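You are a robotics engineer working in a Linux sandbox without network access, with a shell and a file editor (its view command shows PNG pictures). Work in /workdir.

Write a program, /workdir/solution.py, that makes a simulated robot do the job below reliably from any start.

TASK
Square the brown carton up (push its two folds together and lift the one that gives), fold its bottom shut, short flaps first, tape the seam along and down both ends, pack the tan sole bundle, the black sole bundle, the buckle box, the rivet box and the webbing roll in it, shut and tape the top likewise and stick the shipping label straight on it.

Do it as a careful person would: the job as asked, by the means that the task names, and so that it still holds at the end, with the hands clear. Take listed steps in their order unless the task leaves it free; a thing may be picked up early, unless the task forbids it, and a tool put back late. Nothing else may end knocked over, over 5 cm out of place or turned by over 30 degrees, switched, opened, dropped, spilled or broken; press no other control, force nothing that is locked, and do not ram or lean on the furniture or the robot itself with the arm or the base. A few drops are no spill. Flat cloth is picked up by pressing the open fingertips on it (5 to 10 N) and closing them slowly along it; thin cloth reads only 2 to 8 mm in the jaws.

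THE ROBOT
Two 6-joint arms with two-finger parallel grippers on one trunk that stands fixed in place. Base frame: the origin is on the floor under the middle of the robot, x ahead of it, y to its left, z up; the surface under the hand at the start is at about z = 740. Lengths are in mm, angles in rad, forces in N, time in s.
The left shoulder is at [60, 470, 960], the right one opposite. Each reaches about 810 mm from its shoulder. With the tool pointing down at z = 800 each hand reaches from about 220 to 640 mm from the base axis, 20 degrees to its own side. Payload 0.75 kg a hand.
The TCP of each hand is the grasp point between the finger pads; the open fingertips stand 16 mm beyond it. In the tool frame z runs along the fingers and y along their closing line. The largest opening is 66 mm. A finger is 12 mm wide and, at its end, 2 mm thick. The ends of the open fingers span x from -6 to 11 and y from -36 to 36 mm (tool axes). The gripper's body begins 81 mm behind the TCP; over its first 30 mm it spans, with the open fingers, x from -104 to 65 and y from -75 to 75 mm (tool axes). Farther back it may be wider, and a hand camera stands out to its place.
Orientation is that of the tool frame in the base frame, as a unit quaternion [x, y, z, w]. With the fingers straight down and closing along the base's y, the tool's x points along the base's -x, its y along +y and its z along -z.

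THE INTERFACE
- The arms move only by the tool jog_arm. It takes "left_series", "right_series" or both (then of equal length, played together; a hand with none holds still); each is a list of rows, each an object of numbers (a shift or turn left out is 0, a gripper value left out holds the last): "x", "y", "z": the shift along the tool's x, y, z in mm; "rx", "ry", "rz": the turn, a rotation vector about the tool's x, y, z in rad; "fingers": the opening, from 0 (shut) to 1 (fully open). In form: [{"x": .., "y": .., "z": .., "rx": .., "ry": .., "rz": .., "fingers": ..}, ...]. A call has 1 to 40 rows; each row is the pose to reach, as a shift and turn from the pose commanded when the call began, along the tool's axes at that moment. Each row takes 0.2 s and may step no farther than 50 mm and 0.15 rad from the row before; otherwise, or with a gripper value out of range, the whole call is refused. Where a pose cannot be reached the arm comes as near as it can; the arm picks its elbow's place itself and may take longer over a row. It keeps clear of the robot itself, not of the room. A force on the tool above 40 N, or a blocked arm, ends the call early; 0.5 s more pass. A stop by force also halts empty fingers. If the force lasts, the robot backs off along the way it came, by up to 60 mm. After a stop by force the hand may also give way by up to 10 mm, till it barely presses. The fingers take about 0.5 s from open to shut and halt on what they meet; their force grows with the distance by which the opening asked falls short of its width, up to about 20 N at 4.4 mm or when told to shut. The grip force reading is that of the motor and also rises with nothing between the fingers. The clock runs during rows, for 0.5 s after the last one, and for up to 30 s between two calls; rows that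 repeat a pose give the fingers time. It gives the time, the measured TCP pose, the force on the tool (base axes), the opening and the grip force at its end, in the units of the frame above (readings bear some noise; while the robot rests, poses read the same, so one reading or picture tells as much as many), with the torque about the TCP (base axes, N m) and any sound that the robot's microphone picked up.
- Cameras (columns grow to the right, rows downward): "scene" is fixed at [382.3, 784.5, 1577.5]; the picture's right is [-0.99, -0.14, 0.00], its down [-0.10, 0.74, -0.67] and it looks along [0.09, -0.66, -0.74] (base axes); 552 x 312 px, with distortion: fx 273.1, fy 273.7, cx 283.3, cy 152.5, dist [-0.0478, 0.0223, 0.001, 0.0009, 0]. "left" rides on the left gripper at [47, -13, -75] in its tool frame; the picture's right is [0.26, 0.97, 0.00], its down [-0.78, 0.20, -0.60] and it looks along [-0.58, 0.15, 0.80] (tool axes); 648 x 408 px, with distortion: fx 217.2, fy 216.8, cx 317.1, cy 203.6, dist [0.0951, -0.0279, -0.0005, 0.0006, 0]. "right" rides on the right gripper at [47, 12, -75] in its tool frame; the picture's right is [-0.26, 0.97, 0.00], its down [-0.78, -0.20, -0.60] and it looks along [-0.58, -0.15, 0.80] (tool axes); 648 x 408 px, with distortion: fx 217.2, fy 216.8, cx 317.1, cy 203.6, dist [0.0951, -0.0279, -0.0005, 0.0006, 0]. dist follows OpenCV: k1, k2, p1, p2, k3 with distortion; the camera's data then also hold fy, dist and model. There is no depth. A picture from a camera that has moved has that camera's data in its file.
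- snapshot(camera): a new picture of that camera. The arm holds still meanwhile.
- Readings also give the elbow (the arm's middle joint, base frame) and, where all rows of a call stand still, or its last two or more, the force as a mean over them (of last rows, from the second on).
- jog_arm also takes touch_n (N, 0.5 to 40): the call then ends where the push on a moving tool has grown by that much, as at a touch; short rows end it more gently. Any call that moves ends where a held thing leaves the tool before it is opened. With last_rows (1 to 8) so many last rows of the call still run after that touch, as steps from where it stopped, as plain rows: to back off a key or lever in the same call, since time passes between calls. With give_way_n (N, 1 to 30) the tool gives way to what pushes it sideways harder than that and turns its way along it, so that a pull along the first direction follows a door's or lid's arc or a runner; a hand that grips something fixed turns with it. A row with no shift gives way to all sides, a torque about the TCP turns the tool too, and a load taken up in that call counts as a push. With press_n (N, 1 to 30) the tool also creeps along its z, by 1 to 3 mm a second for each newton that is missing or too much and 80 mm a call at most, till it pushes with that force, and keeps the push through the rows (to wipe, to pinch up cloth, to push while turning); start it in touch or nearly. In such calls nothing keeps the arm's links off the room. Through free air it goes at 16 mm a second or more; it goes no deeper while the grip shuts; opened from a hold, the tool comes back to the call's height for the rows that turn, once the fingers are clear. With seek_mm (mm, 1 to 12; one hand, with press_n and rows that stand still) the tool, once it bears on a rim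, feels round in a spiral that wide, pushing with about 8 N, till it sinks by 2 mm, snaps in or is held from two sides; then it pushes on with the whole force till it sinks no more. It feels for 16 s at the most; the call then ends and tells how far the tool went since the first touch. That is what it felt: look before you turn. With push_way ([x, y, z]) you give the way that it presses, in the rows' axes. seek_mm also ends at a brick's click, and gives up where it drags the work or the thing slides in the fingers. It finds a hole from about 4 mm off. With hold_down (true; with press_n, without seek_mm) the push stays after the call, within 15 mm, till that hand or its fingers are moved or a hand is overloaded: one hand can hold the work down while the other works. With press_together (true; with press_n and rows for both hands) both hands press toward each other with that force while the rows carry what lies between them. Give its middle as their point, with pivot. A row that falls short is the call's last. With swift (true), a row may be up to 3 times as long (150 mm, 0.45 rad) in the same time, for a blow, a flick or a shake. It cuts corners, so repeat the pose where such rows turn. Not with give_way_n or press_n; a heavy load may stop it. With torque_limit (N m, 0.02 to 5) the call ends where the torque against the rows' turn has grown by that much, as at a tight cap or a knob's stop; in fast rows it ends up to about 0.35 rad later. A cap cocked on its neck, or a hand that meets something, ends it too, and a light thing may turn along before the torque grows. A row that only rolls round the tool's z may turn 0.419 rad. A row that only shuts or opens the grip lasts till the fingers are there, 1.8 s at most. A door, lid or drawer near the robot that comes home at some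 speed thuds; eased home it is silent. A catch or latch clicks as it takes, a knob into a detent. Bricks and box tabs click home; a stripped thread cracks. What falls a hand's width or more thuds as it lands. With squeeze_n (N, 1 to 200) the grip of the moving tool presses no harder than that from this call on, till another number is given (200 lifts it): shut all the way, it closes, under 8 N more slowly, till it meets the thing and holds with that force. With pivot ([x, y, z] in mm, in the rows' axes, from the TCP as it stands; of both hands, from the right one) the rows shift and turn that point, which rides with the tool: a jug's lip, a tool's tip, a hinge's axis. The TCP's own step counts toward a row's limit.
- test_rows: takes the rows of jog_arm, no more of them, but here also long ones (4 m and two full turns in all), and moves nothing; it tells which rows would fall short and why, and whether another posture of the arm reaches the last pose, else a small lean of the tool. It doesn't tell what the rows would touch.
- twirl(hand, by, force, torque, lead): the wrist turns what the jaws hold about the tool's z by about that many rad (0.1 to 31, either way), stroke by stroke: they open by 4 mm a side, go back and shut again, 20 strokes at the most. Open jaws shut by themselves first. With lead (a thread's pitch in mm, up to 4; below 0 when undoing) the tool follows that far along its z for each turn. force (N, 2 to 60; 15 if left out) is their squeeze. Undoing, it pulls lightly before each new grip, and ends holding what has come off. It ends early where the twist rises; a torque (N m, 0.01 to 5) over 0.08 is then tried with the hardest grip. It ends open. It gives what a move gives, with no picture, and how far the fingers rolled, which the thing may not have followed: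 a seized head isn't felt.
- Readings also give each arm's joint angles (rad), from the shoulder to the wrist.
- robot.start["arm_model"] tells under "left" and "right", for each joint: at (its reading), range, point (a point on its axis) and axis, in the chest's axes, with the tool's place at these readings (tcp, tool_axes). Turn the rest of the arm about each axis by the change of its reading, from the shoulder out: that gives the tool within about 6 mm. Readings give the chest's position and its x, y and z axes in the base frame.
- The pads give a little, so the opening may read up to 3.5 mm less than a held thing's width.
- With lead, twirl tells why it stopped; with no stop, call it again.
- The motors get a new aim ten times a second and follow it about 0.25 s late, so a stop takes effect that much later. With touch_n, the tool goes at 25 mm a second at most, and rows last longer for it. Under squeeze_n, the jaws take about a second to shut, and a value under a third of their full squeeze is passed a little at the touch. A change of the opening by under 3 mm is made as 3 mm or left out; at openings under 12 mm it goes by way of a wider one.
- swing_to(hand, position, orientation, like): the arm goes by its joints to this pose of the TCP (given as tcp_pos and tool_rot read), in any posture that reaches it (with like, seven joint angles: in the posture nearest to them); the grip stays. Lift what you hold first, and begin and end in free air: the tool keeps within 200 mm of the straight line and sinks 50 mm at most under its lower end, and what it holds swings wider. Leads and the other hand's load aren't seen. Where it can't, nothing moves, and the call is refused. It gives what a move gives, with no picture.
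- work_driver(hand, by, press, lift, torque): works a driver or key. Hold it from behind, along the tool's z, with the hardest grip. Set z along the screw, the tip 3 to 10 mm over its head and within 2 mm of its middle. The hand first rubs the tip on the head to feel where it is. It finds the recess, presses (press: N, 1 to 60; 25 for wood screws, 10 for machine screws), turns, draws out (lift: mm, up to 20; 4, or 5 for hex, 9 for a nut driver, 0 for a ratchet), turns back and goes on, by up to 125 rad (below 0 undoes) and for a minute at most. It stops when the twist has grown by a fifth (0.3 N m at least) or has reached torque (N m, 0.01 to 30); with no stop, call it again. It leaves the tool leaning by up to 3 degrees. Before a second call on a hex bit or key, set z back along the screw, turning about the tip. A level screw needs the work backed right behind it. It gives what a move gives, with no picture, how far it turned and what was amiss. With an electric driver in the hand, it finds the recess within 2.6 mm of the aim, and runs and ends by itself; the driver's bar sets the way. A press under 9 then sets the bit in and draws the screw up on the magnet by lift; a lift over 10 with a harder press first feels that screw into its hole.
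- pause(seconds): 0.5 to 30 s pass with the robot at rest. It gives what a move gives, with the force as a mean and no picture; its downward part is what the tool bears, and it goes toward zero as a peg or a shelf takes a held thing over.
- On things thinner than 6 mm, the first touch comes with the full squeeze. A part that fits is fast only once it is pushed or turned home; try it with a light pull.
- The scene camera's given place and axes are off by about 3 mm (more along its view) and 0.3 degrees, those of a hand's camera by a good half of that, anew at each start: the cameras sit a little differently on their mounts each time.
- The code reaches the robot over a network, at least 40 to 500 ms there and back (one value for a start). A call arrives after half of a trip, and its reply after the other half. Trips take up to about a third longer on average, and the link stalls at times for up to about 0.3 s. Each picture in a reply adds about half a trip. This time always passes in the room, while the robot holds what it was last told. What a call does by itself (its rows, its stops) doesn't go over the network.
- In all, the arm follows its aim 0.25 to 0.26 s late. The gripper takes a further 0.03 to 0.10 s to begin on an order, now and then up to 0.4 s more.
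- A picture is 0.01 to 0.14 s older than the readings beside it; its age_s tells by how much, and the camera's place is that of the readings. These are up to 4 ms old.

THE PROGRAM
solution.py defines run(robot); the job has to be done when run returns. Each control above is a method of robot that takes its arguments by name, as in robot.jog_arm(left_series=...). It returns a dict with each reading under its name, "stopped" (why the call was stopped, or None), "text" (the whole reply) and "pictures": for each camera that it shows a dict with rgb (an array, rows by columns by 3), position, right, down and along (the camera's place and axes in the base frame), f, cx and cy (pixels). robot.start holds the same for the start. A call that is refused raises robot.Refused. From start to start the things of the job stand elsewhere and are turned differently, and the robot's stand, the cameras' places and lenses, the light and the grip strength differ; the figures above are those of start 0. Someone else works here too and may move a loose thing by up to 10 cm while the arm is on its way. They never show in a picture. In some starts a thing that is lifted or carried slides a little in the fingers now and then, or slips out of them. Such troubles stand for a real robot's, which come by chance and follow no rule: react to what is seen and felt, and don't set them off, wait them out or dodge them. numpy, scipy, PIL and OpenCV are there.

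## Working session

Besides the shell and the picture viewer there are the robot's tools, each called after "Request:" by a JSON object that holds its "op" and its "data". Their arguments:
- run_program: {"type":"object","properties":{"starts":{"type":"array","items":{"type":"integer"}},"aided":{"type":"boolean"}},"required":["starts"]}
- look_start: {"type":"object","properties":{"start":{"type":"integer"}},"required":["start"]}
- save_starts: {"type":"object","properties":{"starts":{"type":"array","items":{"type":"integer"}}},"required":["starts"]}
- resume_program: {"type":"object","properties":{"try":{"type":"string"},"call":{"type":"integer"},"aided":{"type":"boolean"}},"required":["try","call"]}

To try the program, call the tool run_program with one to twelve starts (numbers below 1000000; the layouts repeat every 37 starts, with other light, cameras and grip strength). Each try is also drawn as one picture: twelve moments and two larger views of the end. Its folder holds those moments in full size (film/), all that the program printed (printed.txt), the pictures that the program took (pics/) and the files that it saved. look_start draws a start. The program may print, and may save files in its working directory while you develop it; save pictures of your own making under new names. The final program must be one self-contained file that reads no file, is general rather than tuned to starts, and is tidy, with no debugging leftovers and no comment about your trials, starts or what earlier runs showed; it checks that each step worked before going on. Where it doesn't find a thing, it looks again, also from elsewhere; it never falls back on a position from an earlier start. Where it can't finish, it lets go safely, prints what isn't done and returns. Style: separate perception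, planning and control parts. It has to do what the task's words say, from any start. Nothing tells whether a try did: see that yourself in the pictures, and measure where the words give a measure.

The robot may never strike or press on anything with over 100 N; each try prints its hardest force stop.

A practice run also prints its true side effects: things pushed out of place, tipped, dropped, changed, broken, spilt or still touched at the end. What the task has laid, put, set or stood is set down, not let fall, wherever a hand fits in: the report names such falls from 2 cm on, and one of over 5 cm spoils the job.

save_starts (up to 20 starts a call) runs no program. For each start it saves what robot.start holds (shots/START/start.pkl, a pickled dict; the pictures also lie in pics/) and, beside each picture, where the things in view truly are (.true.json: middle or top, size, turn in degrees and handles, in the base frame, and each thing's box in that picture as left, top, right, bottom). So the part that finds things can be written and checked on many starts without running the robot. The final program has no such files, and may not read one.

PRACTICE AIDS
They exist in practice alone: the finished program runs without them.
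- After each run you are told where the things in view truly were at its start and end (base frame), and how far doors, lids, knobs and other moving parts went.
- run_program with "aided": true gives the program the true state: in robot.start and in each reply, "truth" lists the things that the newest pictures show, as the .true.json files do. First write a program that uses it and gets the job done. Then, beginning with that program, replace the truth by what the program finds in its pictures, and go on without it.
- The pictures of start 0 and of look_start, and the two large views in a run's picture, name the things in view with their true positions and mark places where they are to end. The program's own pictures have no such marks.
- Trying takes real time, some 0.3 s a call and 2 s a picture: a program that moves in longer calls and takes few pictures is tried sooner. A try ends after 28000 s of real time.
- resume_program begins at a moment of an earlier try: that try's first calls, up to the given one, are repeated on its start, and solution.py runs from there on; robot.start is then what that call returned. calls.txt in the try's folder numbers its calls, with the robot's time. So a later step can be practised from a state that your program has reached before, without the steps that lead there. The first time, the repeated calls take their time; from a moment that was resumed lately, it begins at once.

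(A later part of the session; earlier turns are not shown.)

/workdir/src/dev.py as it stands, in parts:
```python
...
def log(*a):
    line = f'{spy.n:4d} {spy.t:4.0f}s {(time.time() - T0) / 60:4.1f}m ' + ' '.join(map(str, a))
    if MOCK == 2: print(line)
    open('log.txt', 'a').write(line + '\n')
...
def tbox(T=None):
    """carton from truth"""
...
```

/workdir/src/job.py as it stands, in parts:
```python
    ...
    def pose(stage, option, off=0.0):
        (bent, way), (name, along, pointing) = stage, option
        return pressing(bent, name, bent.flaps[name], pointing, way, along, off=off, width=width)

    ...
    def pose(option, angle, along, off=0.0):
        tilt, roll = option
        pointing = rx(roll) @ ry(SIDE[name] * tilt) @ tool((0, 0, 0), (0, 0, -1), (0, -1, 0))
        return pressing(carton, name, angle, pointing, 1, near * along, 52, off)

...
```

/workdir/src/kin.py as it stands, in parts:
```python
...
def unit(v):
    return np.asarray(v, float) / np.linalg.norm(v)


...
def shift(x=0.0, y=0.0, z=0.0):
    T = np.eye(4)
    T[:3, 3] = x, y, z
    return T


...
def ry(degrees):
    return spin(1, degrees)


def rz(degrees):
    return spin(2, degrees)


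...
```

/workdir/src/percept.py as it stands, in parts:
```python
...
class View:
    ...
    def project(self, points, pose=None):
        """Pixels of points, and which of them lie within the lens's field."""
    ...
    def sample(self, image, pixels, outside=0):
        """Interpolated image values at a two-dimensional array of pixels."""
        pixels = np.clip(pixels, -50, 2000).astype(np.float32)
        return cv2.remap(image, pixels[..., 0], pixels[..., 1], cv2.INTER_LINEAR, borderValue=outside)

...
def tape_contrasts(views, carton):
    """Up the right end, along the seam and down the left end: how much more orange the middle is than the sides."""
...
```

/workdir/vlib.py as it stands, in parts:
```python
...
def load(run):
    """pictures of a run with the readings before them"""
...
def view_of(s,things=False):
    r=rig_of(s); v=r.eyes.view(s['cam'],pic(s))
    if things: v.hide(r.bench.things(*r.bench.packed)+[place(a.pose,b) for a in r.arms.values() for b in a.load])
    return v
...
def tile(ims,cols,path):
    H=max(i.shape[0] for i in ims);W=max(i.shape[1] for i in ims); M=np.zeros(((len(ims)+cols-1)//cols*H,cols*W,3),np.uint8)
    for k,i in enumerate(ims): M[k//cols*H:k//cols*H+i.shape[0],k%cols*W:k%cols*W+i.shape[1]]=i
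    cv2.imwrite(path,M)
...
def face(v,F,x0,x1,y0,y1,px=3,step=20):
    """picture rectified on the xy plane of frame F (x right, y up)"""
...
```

View /workdir/runs/073_start1/film.png

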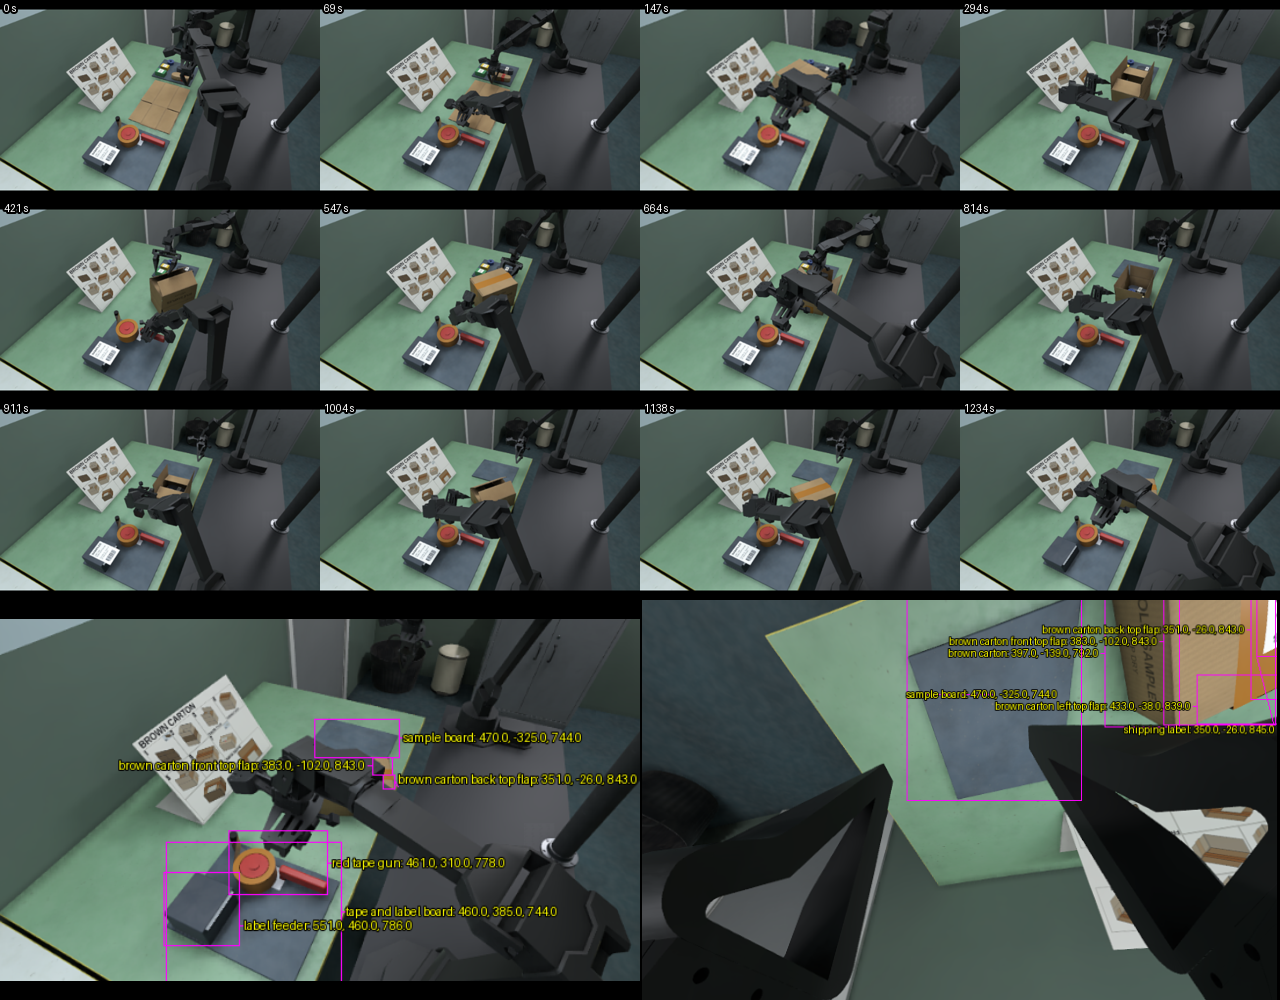

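```bash
cd /workdir && cat > lg2.sh <<'E'
#!/bin/bash
# lg2.sh RUN from to [grep -v pattern]
awk -v a=$2 -v b=$3 '$1>=a && $1<=b' runs/$1/log.txt | sed 's/  */ /g' | cut -d' ' -f2,5- | grep -v "${4:-zzzz}" | cut -c1-${W:-210}
E
chmod +x lg2.sh; ./lg2.sh 073_start1 606 700; echo; ./lg2.sh 073_start1 222 272
```

```text
606 !! heard: snap
611 grip l tip[430 292 767] lag[ 2 -1 1] F[ 2 -2 -3] w46
612 done U 382,-23 h50.5 sh91 f90 l90 b90 r90
618 SEEN U 383,-23 h51.0 sh91 f90 l90 b90 r90 (0.84) TRUE U 382,-22 h50.5 sh91 f90 l90 b90 r90
618 == 9 sticking the label on
618 refine label none from [-176, -462, 20, 51]
618 > peel_label
620 refine label [1, 0, 0, 0] from [1, 0, 0, 0]
624 MOVED shipping label [0. 0. 5.] [525.0, 460.0, 829.0] -90.0 1
625 grip l tip[482 459 827] lag[ 0 -1 3] F[-7 0 8] w1
626 done U 382,-22 h50.5 sh91 f90 l90 b90 r90
626 > lay_label
631 share right 0.95 
631 share scene 1.00 U 382,-22 h50.5 sh91 f90 l90 b90 r90
633 MOVED shipping label [-3. -2. -6.] [350.0, 0.0, 851.0] -41.0 2
634 MOVED shipping label [ 0. 0. -6.] [350.0, 0.0, 845.0] -41.0 1
635 done U 383,-24 h51.0 sh91 f90 l90 b90 r90
641 SEEN U 383,-25 h51.4 sh91 f90 l90 b90 r90 (0.81) TRUE U 383,-24 h51.0 sh91 f90 l90 b90 r90
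641 refine label [1, -2, 0, 0] from [-1, -4, 0, 2]
641 > wipe_label
641 chose left
645 MOVED shipping label [ 4. -11. 0.] [354.0, -11.0, 845.0] -49.0 0
646 MOVED shipping label [-17. 11. 0.] [337.0, 0.0, 845.0] -56.0 0
647 MOVED shipping label [ 13. -28. 0.] [350.0, -28.0, 845.0] -70.0 0
648 done U 367,-64 h21.2 sh91 f90 l90 b90 r90
648 finished
650 end

222 done L 382,-17 h51.0 sh89 f50 l88 b50 r88
226 share right 0.96 
226 share scene 0.95 L 382,-17 h50.9 sh89 f50 l88 b50 r88
235 roller [-127. -1. -43.] lean -0 lag[-1. -1. -1.] F[-7. -8. -3.] w21.8 TRUE [-127. -0. -42.] lean -1 L 383,-18 h50.8 sh89 f90 l90 b90 r90
236 !! heard: rip
236 roller [-110. -6. -41.] lean -1 lag[16. -6. 1.] F[-9. -5. -4.] w22.9 TRUE [-125. -5. -44.] lean 3 L 383,-19 h50.8 sh89 f90 l90 b90 r90
237 !! heard: rip
237 roller [-106. -8. -15.] lean -1 lag[20. -8. 5.] F[-2. 6. -8.] w23.2 TRUE [-125. -6. -19.] lean 5 L 383,-19 h50.9 sh89 f90 l90 b90 r90
238 !! heard: rip
238 roller [-95. -13. 17.] lean -2 lag[ 30. -13. 15.] F[ 5. 6. -6.] w21.8 TRUE [-94. -9. 15.] lean -3 L 384,-19 h50.9 sh89 f90 l90 b90 r90
239 roller [-102. -4. 16.] lean 3 lag[10. -4. -1.] F[-8. -9. -2.] w21.8 TRUE [-100. -2. 15.] lean 2 L 384,-19 h50.9 sh89 f90 l90 b90 r90
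240 !! heard: rip
240 roller [-101. -1. 17.] lean 5 lag[ 3. -1. 2.] F[-5. -5. 5.] w21.8 TRUE [-102. 2. 16.] lean 4 L 384,-19 h50.9 sh89 f90 l90 b90 r90
241 !! heard: rip
241 roller [-78. 4. 17.] lean 6 lag[-8. 4. 2.] F[-4. -5. 6.] w21.8 TRUE [-76. 7. 15.] lean 5 L 384,-19 h50.9 sh89 f90 l90 b90 r90
248 !! heard: rip, rip, rip, rip
248 roller [90. 1. 15.] lean 35 lag[0. 1. 0.] F[-1. -1. 5.] w21.8 TRUE [88. 8. 14.] lean 34 L 383,-18 h50.9 sh89 f90 l90 b90 r90
249 !! heard: rip
249 roller [109. 4. 11.] lean 59 lag[ 1. 4. -3.] F[-3. 5. 1.] w21.8 TRUE [102. 9. 15.] lean 61 L 383,-18 h50.9 sh89 f90 l90 b90 r90
250 roller [128. 2. 2.] lean 72 lag[ 8. 2. -9.] F[-1. 4. -2.] w21.8 TRUE [126. 10. 3.] lean 72 L 383,-18 h50.9 sh89 f90 l90 b90 r90
251 roller [133. 1. -8.] lean 76 lag[2. 1. 4.] F[-1. 1. -2.] w21.8 TRUE [130. 8. -8.] lean 76 L 383,-18 h50.9 sh89 f90 l90 b90 r90
252 roller [129. -2. -10.] lean 76 lag[ 4. -2. 2.] F[ 3. -5. -6.] w21.8 TRUE [127. 6. -11.] lean 76 L 383,-18 h51.0 sh89 f90 l90 b90 r90
253 !! heard: rip
253 roller [123. 2. -13.] lean 76 lag[-2. 2. -1.] F[ 8. -4. -6.] w22.0 TRUE [128. 3. -22.] lean 72 L 381,-19 h51.8 sh89 f90 l90 b90 r90
254 !! heard: rip
254 roller [122. 4. -41.] lean 76 lag[-4. 4. 0.] F[ 7. -0. -2.] w22.0 TRUE [126. 4. -51.] lean 72 L 381,-19 h51.8 sh89 f90 l90 b90 r90
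255 roller [117. 3. -39.] lean 51 lag[-9. 3. 1.] F[ 2. -2. -8.] w22.3 TRUE [126. 3. -48.] lean 46 L 381,-19 h51.8 sh89 f90 l90 b90 r90
256 roller [117. 2. -38.] lean 43 lag[-9. 2. 2.] F[ 2. -4. -6.] w22.3 TRUE [128. 3. -46.] lean 38 L 381,-19 h51.8 sh89 f90 l90 b90 r90
257 roller [118. 2. -39.] lean 37 lag[-10. 2. 1.] F[ 2. -0. -7.] w22.3 TRUE [132. 3. -45.] lean 32 L 381,-19 h51.8 sh89 f90 l90 b90 r90
258 roller [120. 2. -38.] lean 31 lag[-11. 2. 2.] F[ 1. -2. -8.] w22.3 TRUE [134. 3. -44.] lean 26 L 381,-19 h51.8 sh89 f90 l90 b90 r90
259 roller [123. 2. -39.] lean 25 lag[-10. 2. 1.] F[ 1. -2. -6.] w22.3 TRUE [136. 4. -41.] lean 20 L 381,-19 h51.8 sh89 f90 l90 b90 r90
262 > put_back left
263 !! heard: snap
270 grip l tip[426 293 767] lag[ 2 -1 1] F[ 2 -3 -2] w46
271 done L 381,-20 h51.8 sh89 f90 l90 b90 r90
```

```bash
cd /workdir && ./lg2.sh 073_start3 0 260 "share\|grip\|chose"
```

```text
0 == 0 finding the things
24 cal flat [450.5 54.2] -8.4 TRUE T 452,52 h-9.0 sh2 edge 248
28 refine gun [-2, 5, 0, 3] from [-1, 8, 0, 3]
28 refine label [-5, 4, 0, 1] from [-5, 4, 0, 0]
32 refine buckle box [-2, -13, 0, 0] from [-6, -12, 0, 0]
32 refine rivet box [0, 3, 0, 0] from [-3, 1, 0, 0]
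32 refine webbing roll [1, 3, 0, 0] from [1, 3, 0, 0]
32 refine tan sole bundle [0, 1, 0, 0] from [1, -1, 0, -1]
32 refine black sole bundle [0, 1, 0, 0] from [0, 1, 0, -1]
32 cal gun[-5, 4, 0, 2] label[-6, 4, 0, 1] buckl[-2, 4, 0, 0] rivet[-1, 4, 0, 0] webbi[0, 4, 0, 0] tan s[-1, 2, 0, 0] black[0, 2, 0, 0] flat [449.7 55.4] -8.5 TRUE T 452,52 h-9.0 sh2 edge 246
32 == 1 squaring the carton up
32 > shift_flat T 455,55 h0.0 sh2 
58 done T 456,53 h-0.3 sh2 
63 SEEN T 452,56 h-0.0 sh2 (0.81) TRUE T 456,52 h-0.5 sh2 
63 > open_tube
89 MOVED red tape gun [-3. 14. 0.] [450.0, 275.0, 778.0] -12.0 0
92 held T 459,-25 h0.1 sh135 l tip[409 224 839] lag[-1 2 -2] F[ 2 -1 -3] w66 r tip[439 8 878] lag[-3 1 0] F[-4 -6 13] w65
98 done T 464,-24 h-1.3 sh56 
103 SEEN T 462,-20 h-1.4 sh57 (0.79) TRUE T 464,-24 h-1.4 sh56 
103 > stand_carton L 380,-45 h90.0 sh80 f0 l0 b0 r0
117 done L 383,-51 h89.6 sh78 f0 l0 b0 r-0
123 SEEN L 381,-48 h89.7 sh79 f-1 l-1 b-1 r-2 (0.80) TRUE L 383,-51 h89.6 sh78 f0 l0 b0 r-0
123 == 2 folding the bottom shut
123 > fold_short_flap right
137 held L 390,-38 h91.1 sh86 f-2 l0 b0 r141 l tip[305 26 970] lag[ 4 -2 -1] F[0 1 0] w2 r tip[ 351 -114 884] lag[-3 -4 -5] F[-1 4 9] w0
140 done L 383,-41 h89.4 sh88 f-1 l0 b0 r82
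146 SEEN L 382,-38 h89.8 sh88 f0 l-1 b0 r73 (0.84) TRUE L 383,-41 h89.4 sh88 f-1 l0 b0 r82
146 > fold_short_flap left
162 held L 391,-38 h87.5 sh92 f-0 l130 b0 r81 l tip[343 37 889] lag[ 3 7 -2] F[ 1 -5 2] w0 r tip[304 -96 970] lag[ 4 0 -1] F[2 0 3] w2
165 done L 389,-39 h88.1 sh91 f-0 l74 b0 r81
172 SEEN L 381,-38 h83.9 sh94 f-0 l73 b-1 r73 (0.59) TRUE L 389,-39 h88.0 sh91 f-0 l74 b0 r81
172 AIDED carton
172 > fold_long_flaps L 385,-18 h45.0 sh91 f60 l60 b60 r60
196 held L 393,-36 h88.2 sh89 f64 l89 b70 r89 l tip[434 37 936] lag[3 1 0] F[1 0 2] w3 r tip[ 347 -113 943] lag[-1 1 6] F[-4 -3 4] w3
201 done L 391,-19 h50.2 sh89 f34 l86 b40 r87
208 SEEN L 387,-17 h51.5 sh90 f33 l85 b38 r85 (0.84) TRUE L 389,-19 h50.6 sh89 f34 l86 b40 r87
208 == 3 taping the bottom
208 > bend (92,) (35, -35)
219 held L 391,-21 h50.2 sh90 f90 l86 b90 r90 l tip[393 25 922] lag[2 4 0] F[-2 8 8] w0 r tip[392 -53 930] lag[ 6 -4 2] F[ 2 -2 11] w0
220 done L 389,-20 h50.2 sh90 f50 l86 b50 r88
227 SEEN L 386,-18 h51.4 sh90 f49 l85 b49 r85 (0.75) TRUE L 389,-20 h50.2 sh90 f50 l88 b50 r88
227 > pick_up left gun
230 refine gun none from [-1, -11, 0, 14]
230 > look_for gun
232 refine gun [-5, 6, 0, 1] from [-1, 7, 0, 0]
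232 done L 389,-20 h50.2 sh90 f50 l88 b50 r88
235 refine gun [-5, 5, 0, 1] from [-5, 6, 0, 1]
237 refine gun [-6, 4, 0, 0] from [-5, 5, 0, 1]
242 done L 389,-20 h50.3 sh90 f50 l88 b50 r88
249 TROUBLE the left hand finds no clear way to [ 271. -161. 1060.] ['tape_seam', 'run', 'up', 'travel', 'route']
249 > recover
251 > put_back left
260 done L 392,-46 h49.5 sh89 f61 l88 b56 r88
260 done L 392,-46 h49.5 sh89 f61 l88 b56 r88
```

```bash
cd /workdir && W=170 ./lg2.sh 073_start7 0 800 "share\|grip\|chose\|done\|heard: rip\|roller\|held\|==\|refine.*\[-\?[0-3], -\?[0-3], 0, -\?[0-2]\] from\|> p"; for r in 073_start1 073_start7; do grep "roller\|heard" runs/$r/log.txt | sed 's/  */ /g' | cut -d' ' -f2,5- | sed 's/ [LU] [0-9].*//; s/lag.*w/w/' | awk '/roller \[1[0-3][0-9]/ || /heard/' | tail -n +6 | tr '\n' ';' | sed 's/!! heard://g; s/roller //g; s/\.\]/]/g; s/\. / /g' | cut -c1-2400; echo; echo; done
```

```text
24 cal flat [416.3 152.1] -1.7 TRUE T 413,151 h-1.7 sh2 edge 254
28 refine gun [5, 4, 0, 2] from [5, 6, 0, 3]
32 cal gun[2, 3, 0, 2] label[1, 1, 0, 0] rivet[4, 1, 0, 0] webbi[3, 1, 0, 0] tan s[4, 0, 0, 1] black[4, 0, 0, 0] flat [416.4 153. ] -1.4 TRUE T 413,151 h-1.7 sh2 edge 253
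32 > look_for buckle box
36 > shift_flat T 455,162 h0.0 sh2 
66 SEEN T 454,164 h-0.2 sh2 (0.75) TRUE T 453,162 h-0.6 sh2 
66 > open_tube
108 SEEN T 464,35 h-1.8 sh57 (0.88) TRUE T 462,34 h-1.9 sh57 
108 > stand_carton L 380,10 h90.0 sh80 f0 l0 b0 r0
117 TROUBLE the right hand has missed the flap ['square_up', 'stand_carton', 'pinch']
117 > recover
127 SEEN T 517,55 h-12.4 sh57 (0.89) TRUE T 515,54 h-12.7 sh57 
127 > stand_carton L 380,10 h90.0 sh80 f0 l0 b0 r0
150 SEEN L 382,11 h90.6 sh80 f1 l-4 b-0 r-2 (0.82) TRUE L 378,11 h90.2 sh80 f0 l0 b-0 r-0
150 > fold_short_flap right
171 SEEN L 384,23 h91.0 sh88 f0 l-4 b-0 r73 (0.85) TRUE L 381,22 h90.9 sh88 f0 l0 b-0 r79
171 > fold_short_flap left
196 SEEN L 383,27 h83.3 sh86 f0 l73 b-1 r73 (0.51) TRUE L 386,28 h90.0 sh92 f-1 l80 b-0 r79
196 AIDED carton
196 > fold_long_flaps L 385,17 h45.0 sh92 f60 l60 b60 r60
237 SEEN L 385,23 h52.8 sh90 f38 l85 b35 r85 (0.86) TRUE L 383,24 h52.5 sh90 f39 l86 b37 r86
237 > bend (92,) (35, -35)
256 SEEN L 384,23 h52.4 sh90 f50 l85 b50 r85 (0.85) TRUE L 381,23 h52.0 sh90 f50 l87 b50 r87
304 !! heard: snap
321 SEEN L 383,20 h52.9 sh90 f87 l90 b86 r90 (0.86) TRUE L 381,20 h52.5 sh90 f90 l90 b90 r90
321 > flip
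321 flip to U 355,5 h90.0 sh90 f0 l0 b0 r0 None 0.00
321 flip to U 380,-5 h90.0 sh90 f0 l0 b0 r0 {'left': ('left', 1, -1, (15, -40), 0), 'right': ('right', 1, -1, (25, -35), -8)} 0.61
343 SEEN U 381,-9 h93.1 sh90 f1 l1 b-0 r2 (0.78) TRUE U 379,-10 h93.0 sh90 f1 l0 b0 r0
343 > stand_carton U 355,5 h90.0 sh90 f0 l0 b0 r0
363 SEEN U 355,5 h89.9 sh90 f1 l2 b1 r2 (0.74) TRUE U 352,4 h89.6 sh90 f1 l0 b0 r0
363 > bend (-80,)
383 SEEN U 353,4 h90.3 sh90 f-43 l3 b-39 r-0 (0.77) TRUE U 350,3 h89.8 sh90 f-43 l0 b-41 r0
387 refine tan sole bundle [4, 0, 0, 1] from [4, 2, 0, 3]
389 refine tan sole bundle [4, 0, 0, 1] from [4, 0, 0, 1]
404 MOVED tan sole bundle [-1. 4. -7.] [349.0, 61.0, 767.0] -90.0 0
409 refine black sole bundle [4, 0, 0, 1] from [4, 0, 0, 0]
411 refine black sole bundle [4, 0, 0, 1] from [4, 0, 0, 1]
425 MOVED black sole bundle [ 0. -1. -6.] [353.0, -52.0, 766.0] -96.0 0
429 refine buckle box [4, 1, 0, 0] from [3, 2, 0, 0]
431 refine buckle box [4, 1, 0, 0] from [4, 1, 0, 0]
444 MOVED buckle box [ 1. 0. -9.] [390.0, 2.0, 762.0] -90.0 0
448 refine rivet box [4, 2, 0, 1] from [4, 1, 0, 0]
450 refine rivet box [4, 1, 0, 0] from [4, 2, 0, 1]
464 MOVED rivet box [ -3. 0. -11.] [312.0, 0.0, 760.0] -92.0 0
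469 refine webbing roll [4, 1, 0, 0] from [3, 1, 0, 0]
471 refine webbing roll [5, 1, 0, 0] from [4, 1, 0, 0]
485 MOVED webbing roll [ 1. 0. -8.] [372.0, 2.0, 792.0] -90.0 0
491 SEEN U 354,6 h90.7 sh90 f-43 l2 b-40 r-2 (0.78) TRUE U 351,6 h90.3 sh90 f-43 l0 b-41 r0
491 > bend (20, -15)
513 SEEN U 354,6 h88.9 sh90 f-4 l2 b-5 r-2 (0.78) TRUE U 352,5 h88.6 sh90 f-5 l0 b-5 r0
513 > fold_short_flap right
534 SEEN U 356,6 h89.8 sh90 f-5 l2 b-5 r73 (0.84) TRUE U 353,6 h89.7 sh90 f-5 l0 b-5 r77
534 > fold_short_flap left
556 SEEN U 358,6 h88.8 sh90 f-5 l73 b-5 r73 (0.79) TRUE U 355,5 h88.6 sh90 f-5 l78 b-4 r77
556 > fold_long_flaps U 385,22 h45.0 sh90 f60 l60 b60 r60
595 SEEN U 390,23 h52.4 sh90 f34 l85 b34 r85 (0.82) TRUE U 388,23 h52.0 sh90 f34 l86 b34 r86
595 > bend (92,) (35, -35)
613 SEEN U 390,23 h52.6 sh90 f50 l85 b50 r85 (0.81) TRUE U 387,23 h52.0 sh90 f50 l87 b50 r87
678 SEEN U 399,31 h52.4 sh90 f90 l90 b89 r90 (0.81) TRUE U 397,32 h51.9 sh90 f90 l90 b90 r90
678 refine label none from [-160, -459, 20, 52]
686 MOVED shipping label [1. 0. 6.] [526.0, 510.0, 830.0] -91.0 5
688 > lay_label
696 MOVED shipping label [-2. -2. -6.] [365.0, 52.0, 851.0] -41.0 4
697 MOVED shipping label [-1. -1. -6.] [364.0, 51.0, 845.0] -40.0 0
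704 SEEN U 399,30 h53.1 sh90 f89 l90 b89 r90 (0.83) TRUE U 397,30 h52.5 sh90 f90 l90 b90 r90
704 > wipe_label
708 MOVED shipping label [ 6. -13. 0.] [370.0, 39.0, 845.0] -43.0 0
709 MOVED shipping label [-13. 13. 0.] [357.0, 52.0, 845.0] -48.0 0
709 MOVED sample board [ 1. -10. 0.] [429.0, -260.0, 744.0] -89.0 0
710 MOVED shipping label [ 20. -30. 0.] [377.0, 22.0, 845.0] -42.0 0
710 MOVED sample board [ 0. -12. 0.] [429.0, -272.0, 744.0] -88.0 0
711 finished
713 end
248  rip, rip, rip, rip;249  rip;249 [109 4 11] lean 59 w21.8 TRUE [102 9 15] lean 61;250 [128 2 2] lean 72 w21.8 TRUE [126 10 3] lean 72;251 [133 1 -8] lean 76 w21.8 TRUE [130 8 -8] lean 76;252 [129 -2 -10] lean 76 w21.8 TRUE [127 6 -11] lean 76;253  rip;253 [123 2 -13] lean 76 w22.0 TRUE [128 3 -22] lean 72;254  rip;254 [122 4 -41] lean 76 w22.0 TRUE [126 4 -51] lean 72;255 [117 3 -39] lean 51 w22.3 TRUE [126 3 -48] lean 46;256 [117 2 -38] lean 43 w22.3 TRUE [128 3 -46] lean 38;257 [118 2 -39] lean 37 w22.3 TRUE [132 3 -45] lean 32;258 [120 2 -38] lean 31 w22.3 TRUE [134 3 -44] lean 26;259 [123 2 -39] lean 25 w22.3 TRUE [136 4 -41] lean 20;263  snap;579  rip;580  rip;581  rip;583  rip;584  rip;591  rip, rip, rip, rip;592  rip;592 [108 2 12] lean 59 w21.8 TRUE [106 3 13] lean 59;593 [123 2 5] lean 72 w21.8 TRUE [121 3 6] lean 72;594 [132 -2 -4] lean 76 w21.8 TRUE [130 2 -3] lean 76;595 [128 -3 -6] lean 77 w21.8 TRUE [127 2 -6] lean 76;596  rip;596 [124 -1 -9] lean 76 w22.0 TRUE [128 2 -17] lean 72;597  rip, rip;597 [123 1 -38] lean 76 w22.3 TRUE [127 2 -49] lean 71;598  snap, rip;598 [116 -1 -35] lean 50 w22.6 TRUE [126 2 -43] lean 45;599 [118 -1 -36] lean 43 w22.6 TRUE [129 1 -42] lean 37;600 [119 -1 -36] lean 37 w22.3 TRUE [132 2 -41] lean 32;601 [122 -2 -35] lean 31 w22.3 TRUE [134 1 -39] lean 26;602 [123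 -0 -37] lean 25 w22.3 TRUE [136 2 -39] lean 20;606  snap;


295  rip, rip, rip, rip;296  rip;296 [108 4 11] lean 59 w21.8 TRUE [102 6 13] lean 60;297 [124 3 5] lean 73 w21.7 TRUE [120 7 8] lean 74;298 [131 2 -9] lean 77 w21.7 TRUE [127 6 -10] lean 76;299 [131 -1 -12] lean 77 w21.7 TRUE [127 4 -13] lean 76;300  rip;300 [125 2 -15] lean 76 w21.8 TRUE [127 1 -22] lean 73;301  rip;301 [123 3 -42] lean 76 w21.9 TRUE [126 1 -49] lean 73;302 [119 3 -39] lean 51 w22.2 TRUE [127 1 -47] lean 46;303 [119 3 -39] lean 43 w22.2 TRUE [128 2 -46] lean 39;304  snap;304 [121 2 -38] lean 37 w22.1 TRUE [130 1 -45] lean 33;639  rip;640  rip;641  rip;651  rip, rip, rip;652  rip;652 [108 7 13] lean 59 w21.7 TRUE [90 9 13] lean 59;653 [118 4 12] lean 73 w21.7 TRUE [100 6 14] lean 74;654 [137 -5 6] lean 77 w21.7 TRUE [119 4 8] lean 78;655  rip;655 [136 -6 7] lean 78 w21.7 TRUE [119 3 9] lean 78;656 [135 -6 6] lean 78 w21.7 TRUE [119 4 8] lean 78;657 [139 -12 -11] lean 79 w23.0 TRUE [118 1 7] lean 84;660  rip, snap;660 [133 -8 -22] lean 36 w22.0 TRUE [128 5 -24] lean 33;
```

```bash
cd /workdir && W=170 ./lg2.sh 073_start7 630 672 "share" | sed 's/ sh[0-9]* f.*//; s/\.\]/]/g; s/\. / /g'; echo; W=170 ./lg2.sh 073_start1 575 585 "share"| sed 's/ sh[0-9]* f.*//; s/\.\]/]/g; s/\. / /g'
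```

```text
638 roller [-128 -2 -39] lean 0 lag[-2 -2 3] F[-6 -6 -4] w21.7 TRUE [-128 -3 -40] lean -0 U 388,23 h52.1
639 !! heard: rip
639 roller [-116 -3 -39] lean -1 lag[ 9 -3 3] F[-10 -5 -6] w21.9 TRUE [-124 -5 -41] lean 1 U 388,23 h52.1
640 !! heard: rip
640 roller [-113 -5 -14] lean -1 lag[12 -5 6] F[-5 0 -9] w22.2 TRUE [-125 -6 -19] lean 2 U 388,23 h52.1
641 !! heard: rip
641 roller [-107 -10 13] lean -1 lag[ 18 -10 11] F[-2 -0 -5] w22.0 TRUE [-115 -9 10] lean 1 U 388,23 h52.1
642 roller [-101 -3 21] lean 3 lag[11 -3 4] F[-5 -6 -3] w21.7 TRUE [-106 -4 17] lean 4 U 388,23 h52.1
643 roller [-112 8 12] lean 6 lag[-8 8 -3] F[-6 -4 -2] w21.7 TRUE [-114 5 10] lean 7 U 388,23 h52.1
644 roller [-103 13 13] lean 8 lag[-33 13 -2] F[-10 -5 0] w22.2 TRUE [-115 12 9] lean 11 U 388,23 h52.1
651 !! heard: rip, rip, rip
651 roller [90 2 16] lean 35 lag[-0 2 1] F[-2 5 2] w21.7 TRUE [73 5 14] lean 34 U 397,32 h51.9
652 !! heard: rip
652 roller [108 7 13] lean 59 lag[ 0 7 -1] F[-2 4 1] w21.7 TRUE [90 9 13] lean 59 U 397,32 h51.9
653 roller [118 4 12] lean 73 lag[-2 4 1] F[-3 4 2] w21.7 TRUE [100 6 14] lean 74 U 397,32 h51.9
654 roller [137 -5 6] lean 77 lag[ 6 -5 18] F[-0 2 1] w21.7 TRUE [119 4 8] lean 78 U 397,32 h51.9
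655 !! heard: rip
655 roller [136 -6 7] lean 78 lag[10 -6 19] F[ 6 -3 -2] w21.7 TRUE [119 3 9] lean 78 U 397,32 h51.9
656 roller [135 -6 6] lean 78 lag[10 -6 18] F[14 -4 -1] w21.7 TRUE [119 4 8] lean 78 U 397,32 h51.8
657 roller [139 -12 -11] lean 79 lag[ 13 -12 30] F[13 0 9] w23.0 TRUE [118 1 7] lean 84 U 397,32 h51.8
658 roller [145 -18 -4] lean 51 lag[ 19 -18 36] F[11 -2 7] w22.9 TRUE [118 -0 7] lean 56 U 397,32 h51.9
659 roller [140 -20 3] lean 44 lag[ 14 -20 43] F[ 9 -2 11] w22.2 TRUE [118 -0 8] lean 47 U 397,32 h51.9
660 !! heard: rip, snap
660 roller [133 -8 -22] lean 36 lag[ 5 -8 18] F[ 7 -3 1] w22.0 TRUE [128 5 -24] lean 33 U 397,32 h51.9
663 > put_back left
671 grip l tip[428 341 767] lag[ 2 -1 1] F[ 0 -1 -4] w46
672 done U 397,32 h51.9

578 roller [-128 -0 -42] lean -0 lag[-2 -0 0] F[-7 -8 -3] w21.8 TRUE [-129 -2 -41] lean -0 U 383,-22 h50.7
579 !! heard: rip
579 roller [-113 -5 -39] lean -1 lag[13 -5 3] F[-11 -7 -5] w22.6 TRUE [-125 -6 -41] lean 3 U 383,-22 h50.7
580 !! heard: rip
580 roller [-109 -7 -16] lean -1 lag[17 -7 4] F[-5 0 -8] w22.6 TRUE [-125 -9 -19] lean 3 U 383,-22 h50.7
581 !! heard: rip
581 roller [-104 -11 12] lean -2 lag[ 21 -11 10] F[-5 -4 -4] w22.3 TRUE [-116 -10 10] lean 2 U 383,-22 h50.7
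582 roller [-102 -4 18] lean 3 lag[10 -4 1] F[-7 -7 -3] w21.8 TRUE [-102 -5 18] lean 3 U 383,-22 h50.7
583 !! heard: rip
583 roller [-107 3 15] lean 6 lag[-3 3 0] F[-5 -6 2] w21.8 TRUE [-110 1 14] lean 6 U 383,-22 h50.7
584 !! heard: rip
584 roller [-78 4 15] lean 6 lag[-8 4 0] F[-3 -5 2] w21.8 TRUE [-79 3 15] lean 6 U 383,-22 h50.7
```

```bash
cd /workdir && cat > t1.py <<'E'
from vlib import *
def ends(run,ns,px=1.6):
    """rectified top and both end walls from the inspect pictures"""
    S=[s for s in load(run) if s['n'] in ns]; ims=[]
    c=tbox(S[-1]['truth']); V=[view_of(s,True) for s in S]
    for F,box in ((shift(-113.5,0,0)@ry(-90)@rz(-90),(-70,70,-100,10)),(np.eye(4),(-125,125,-85,85)),(shift(113.5,0,0)@ry(90)@rz(90),(-70,70,-100,10))):
        T=c.rim@F; v=max(V,key=lambda v:unit(v.pose[:3,3]-T[:3,3])@T[:3,2]*(1.5-v.sample(v.hidden,v.project(T[None,:3,3])[0][None],1)[0,0])); ims.append(face(v,T,*box,px if box[1]<100 else 1.05))
    print(run,ns,np.round(tape_contrasts(V,c),2).tolist())
    H=max(i.shape[0] for i in ims); return np.hstack([np.pad(i,((0,H-i.shape[0]),(0,4),(0,0))) for i in ims])
if __name__=='__main__':
    tile([ends('073_start1',range(275,278)),ends('073_start1',range(639,642)),ends('073_start7',range(319,322)),ends('073_start7',range(702,705))],1,'v/a.png')
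E
python3 t1.py
```

```text
073_start1 range(275, 278) [0.91, 0.95, 0.57, 0.5, nan, nan, nan, nan, nan, nan, nan, nan, nan, 0.42, 0.39]
073_start1 range(639, 642) [0.8, 0.81, 0.54, 0.6, 0.59, 0.42, 0.38, 0.35, 0.25, 0.21, 0.67, 0.67, 0.68, 0.41, 0.38]
073_start7 range(319, 322) [0.88, 0.88, 0.77, 0.77, 0.5, nan, nan, nan, nan, nan, nan, nan, nan, nan, 0.4]
073_start7 range(702, 705) [0.74, 0.77, 0.77, 0.78, 0.76, 0.39, 0.38, 0.35, -0.11, -0.17, 0.64, 0.66, 0.66, 0.38, 0.36]
```

View /workdir/v/a.png

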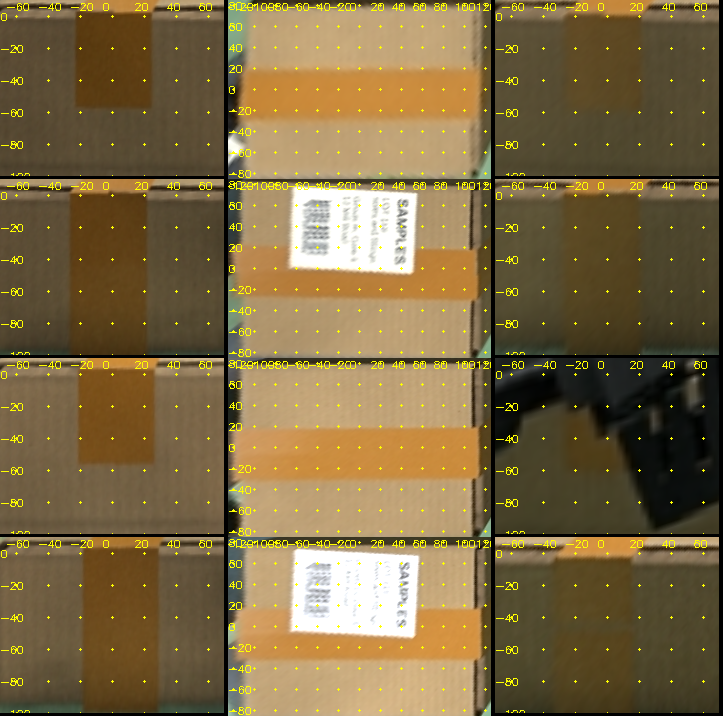

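```bash
cd /workdir && ls && wc -l src/*.py
```

```text
K.py
an1.py
an2.py
an3.py
an4.py
b.sh
cal1.py
cal2.py
cal3.py
colors.py
design.py
ed.py
exp.py
jl.py
lay.py
layouts.pkl
lg.py
lg2.sh
lib0.py
mklay.py
mock.py
mockall.sh
mont.py
pics
plot.py
rb.sh
runs
shots
solution.py
src
src_ctx3
start0
t1.py
t2.py
t3.py
t4.py
t5.py
t6.py
t7.py
tlib.py
truecal.pkl
truthutil.py
v
vlib.py
   248 src/control.py
   189 src/dev.py
    94 src/dev0.py
   134 src/dev_old.py
   761 src/job.py
   198 src/kin.py
   726 src/percept.py
   454 src/plan.py
  2804 total
```

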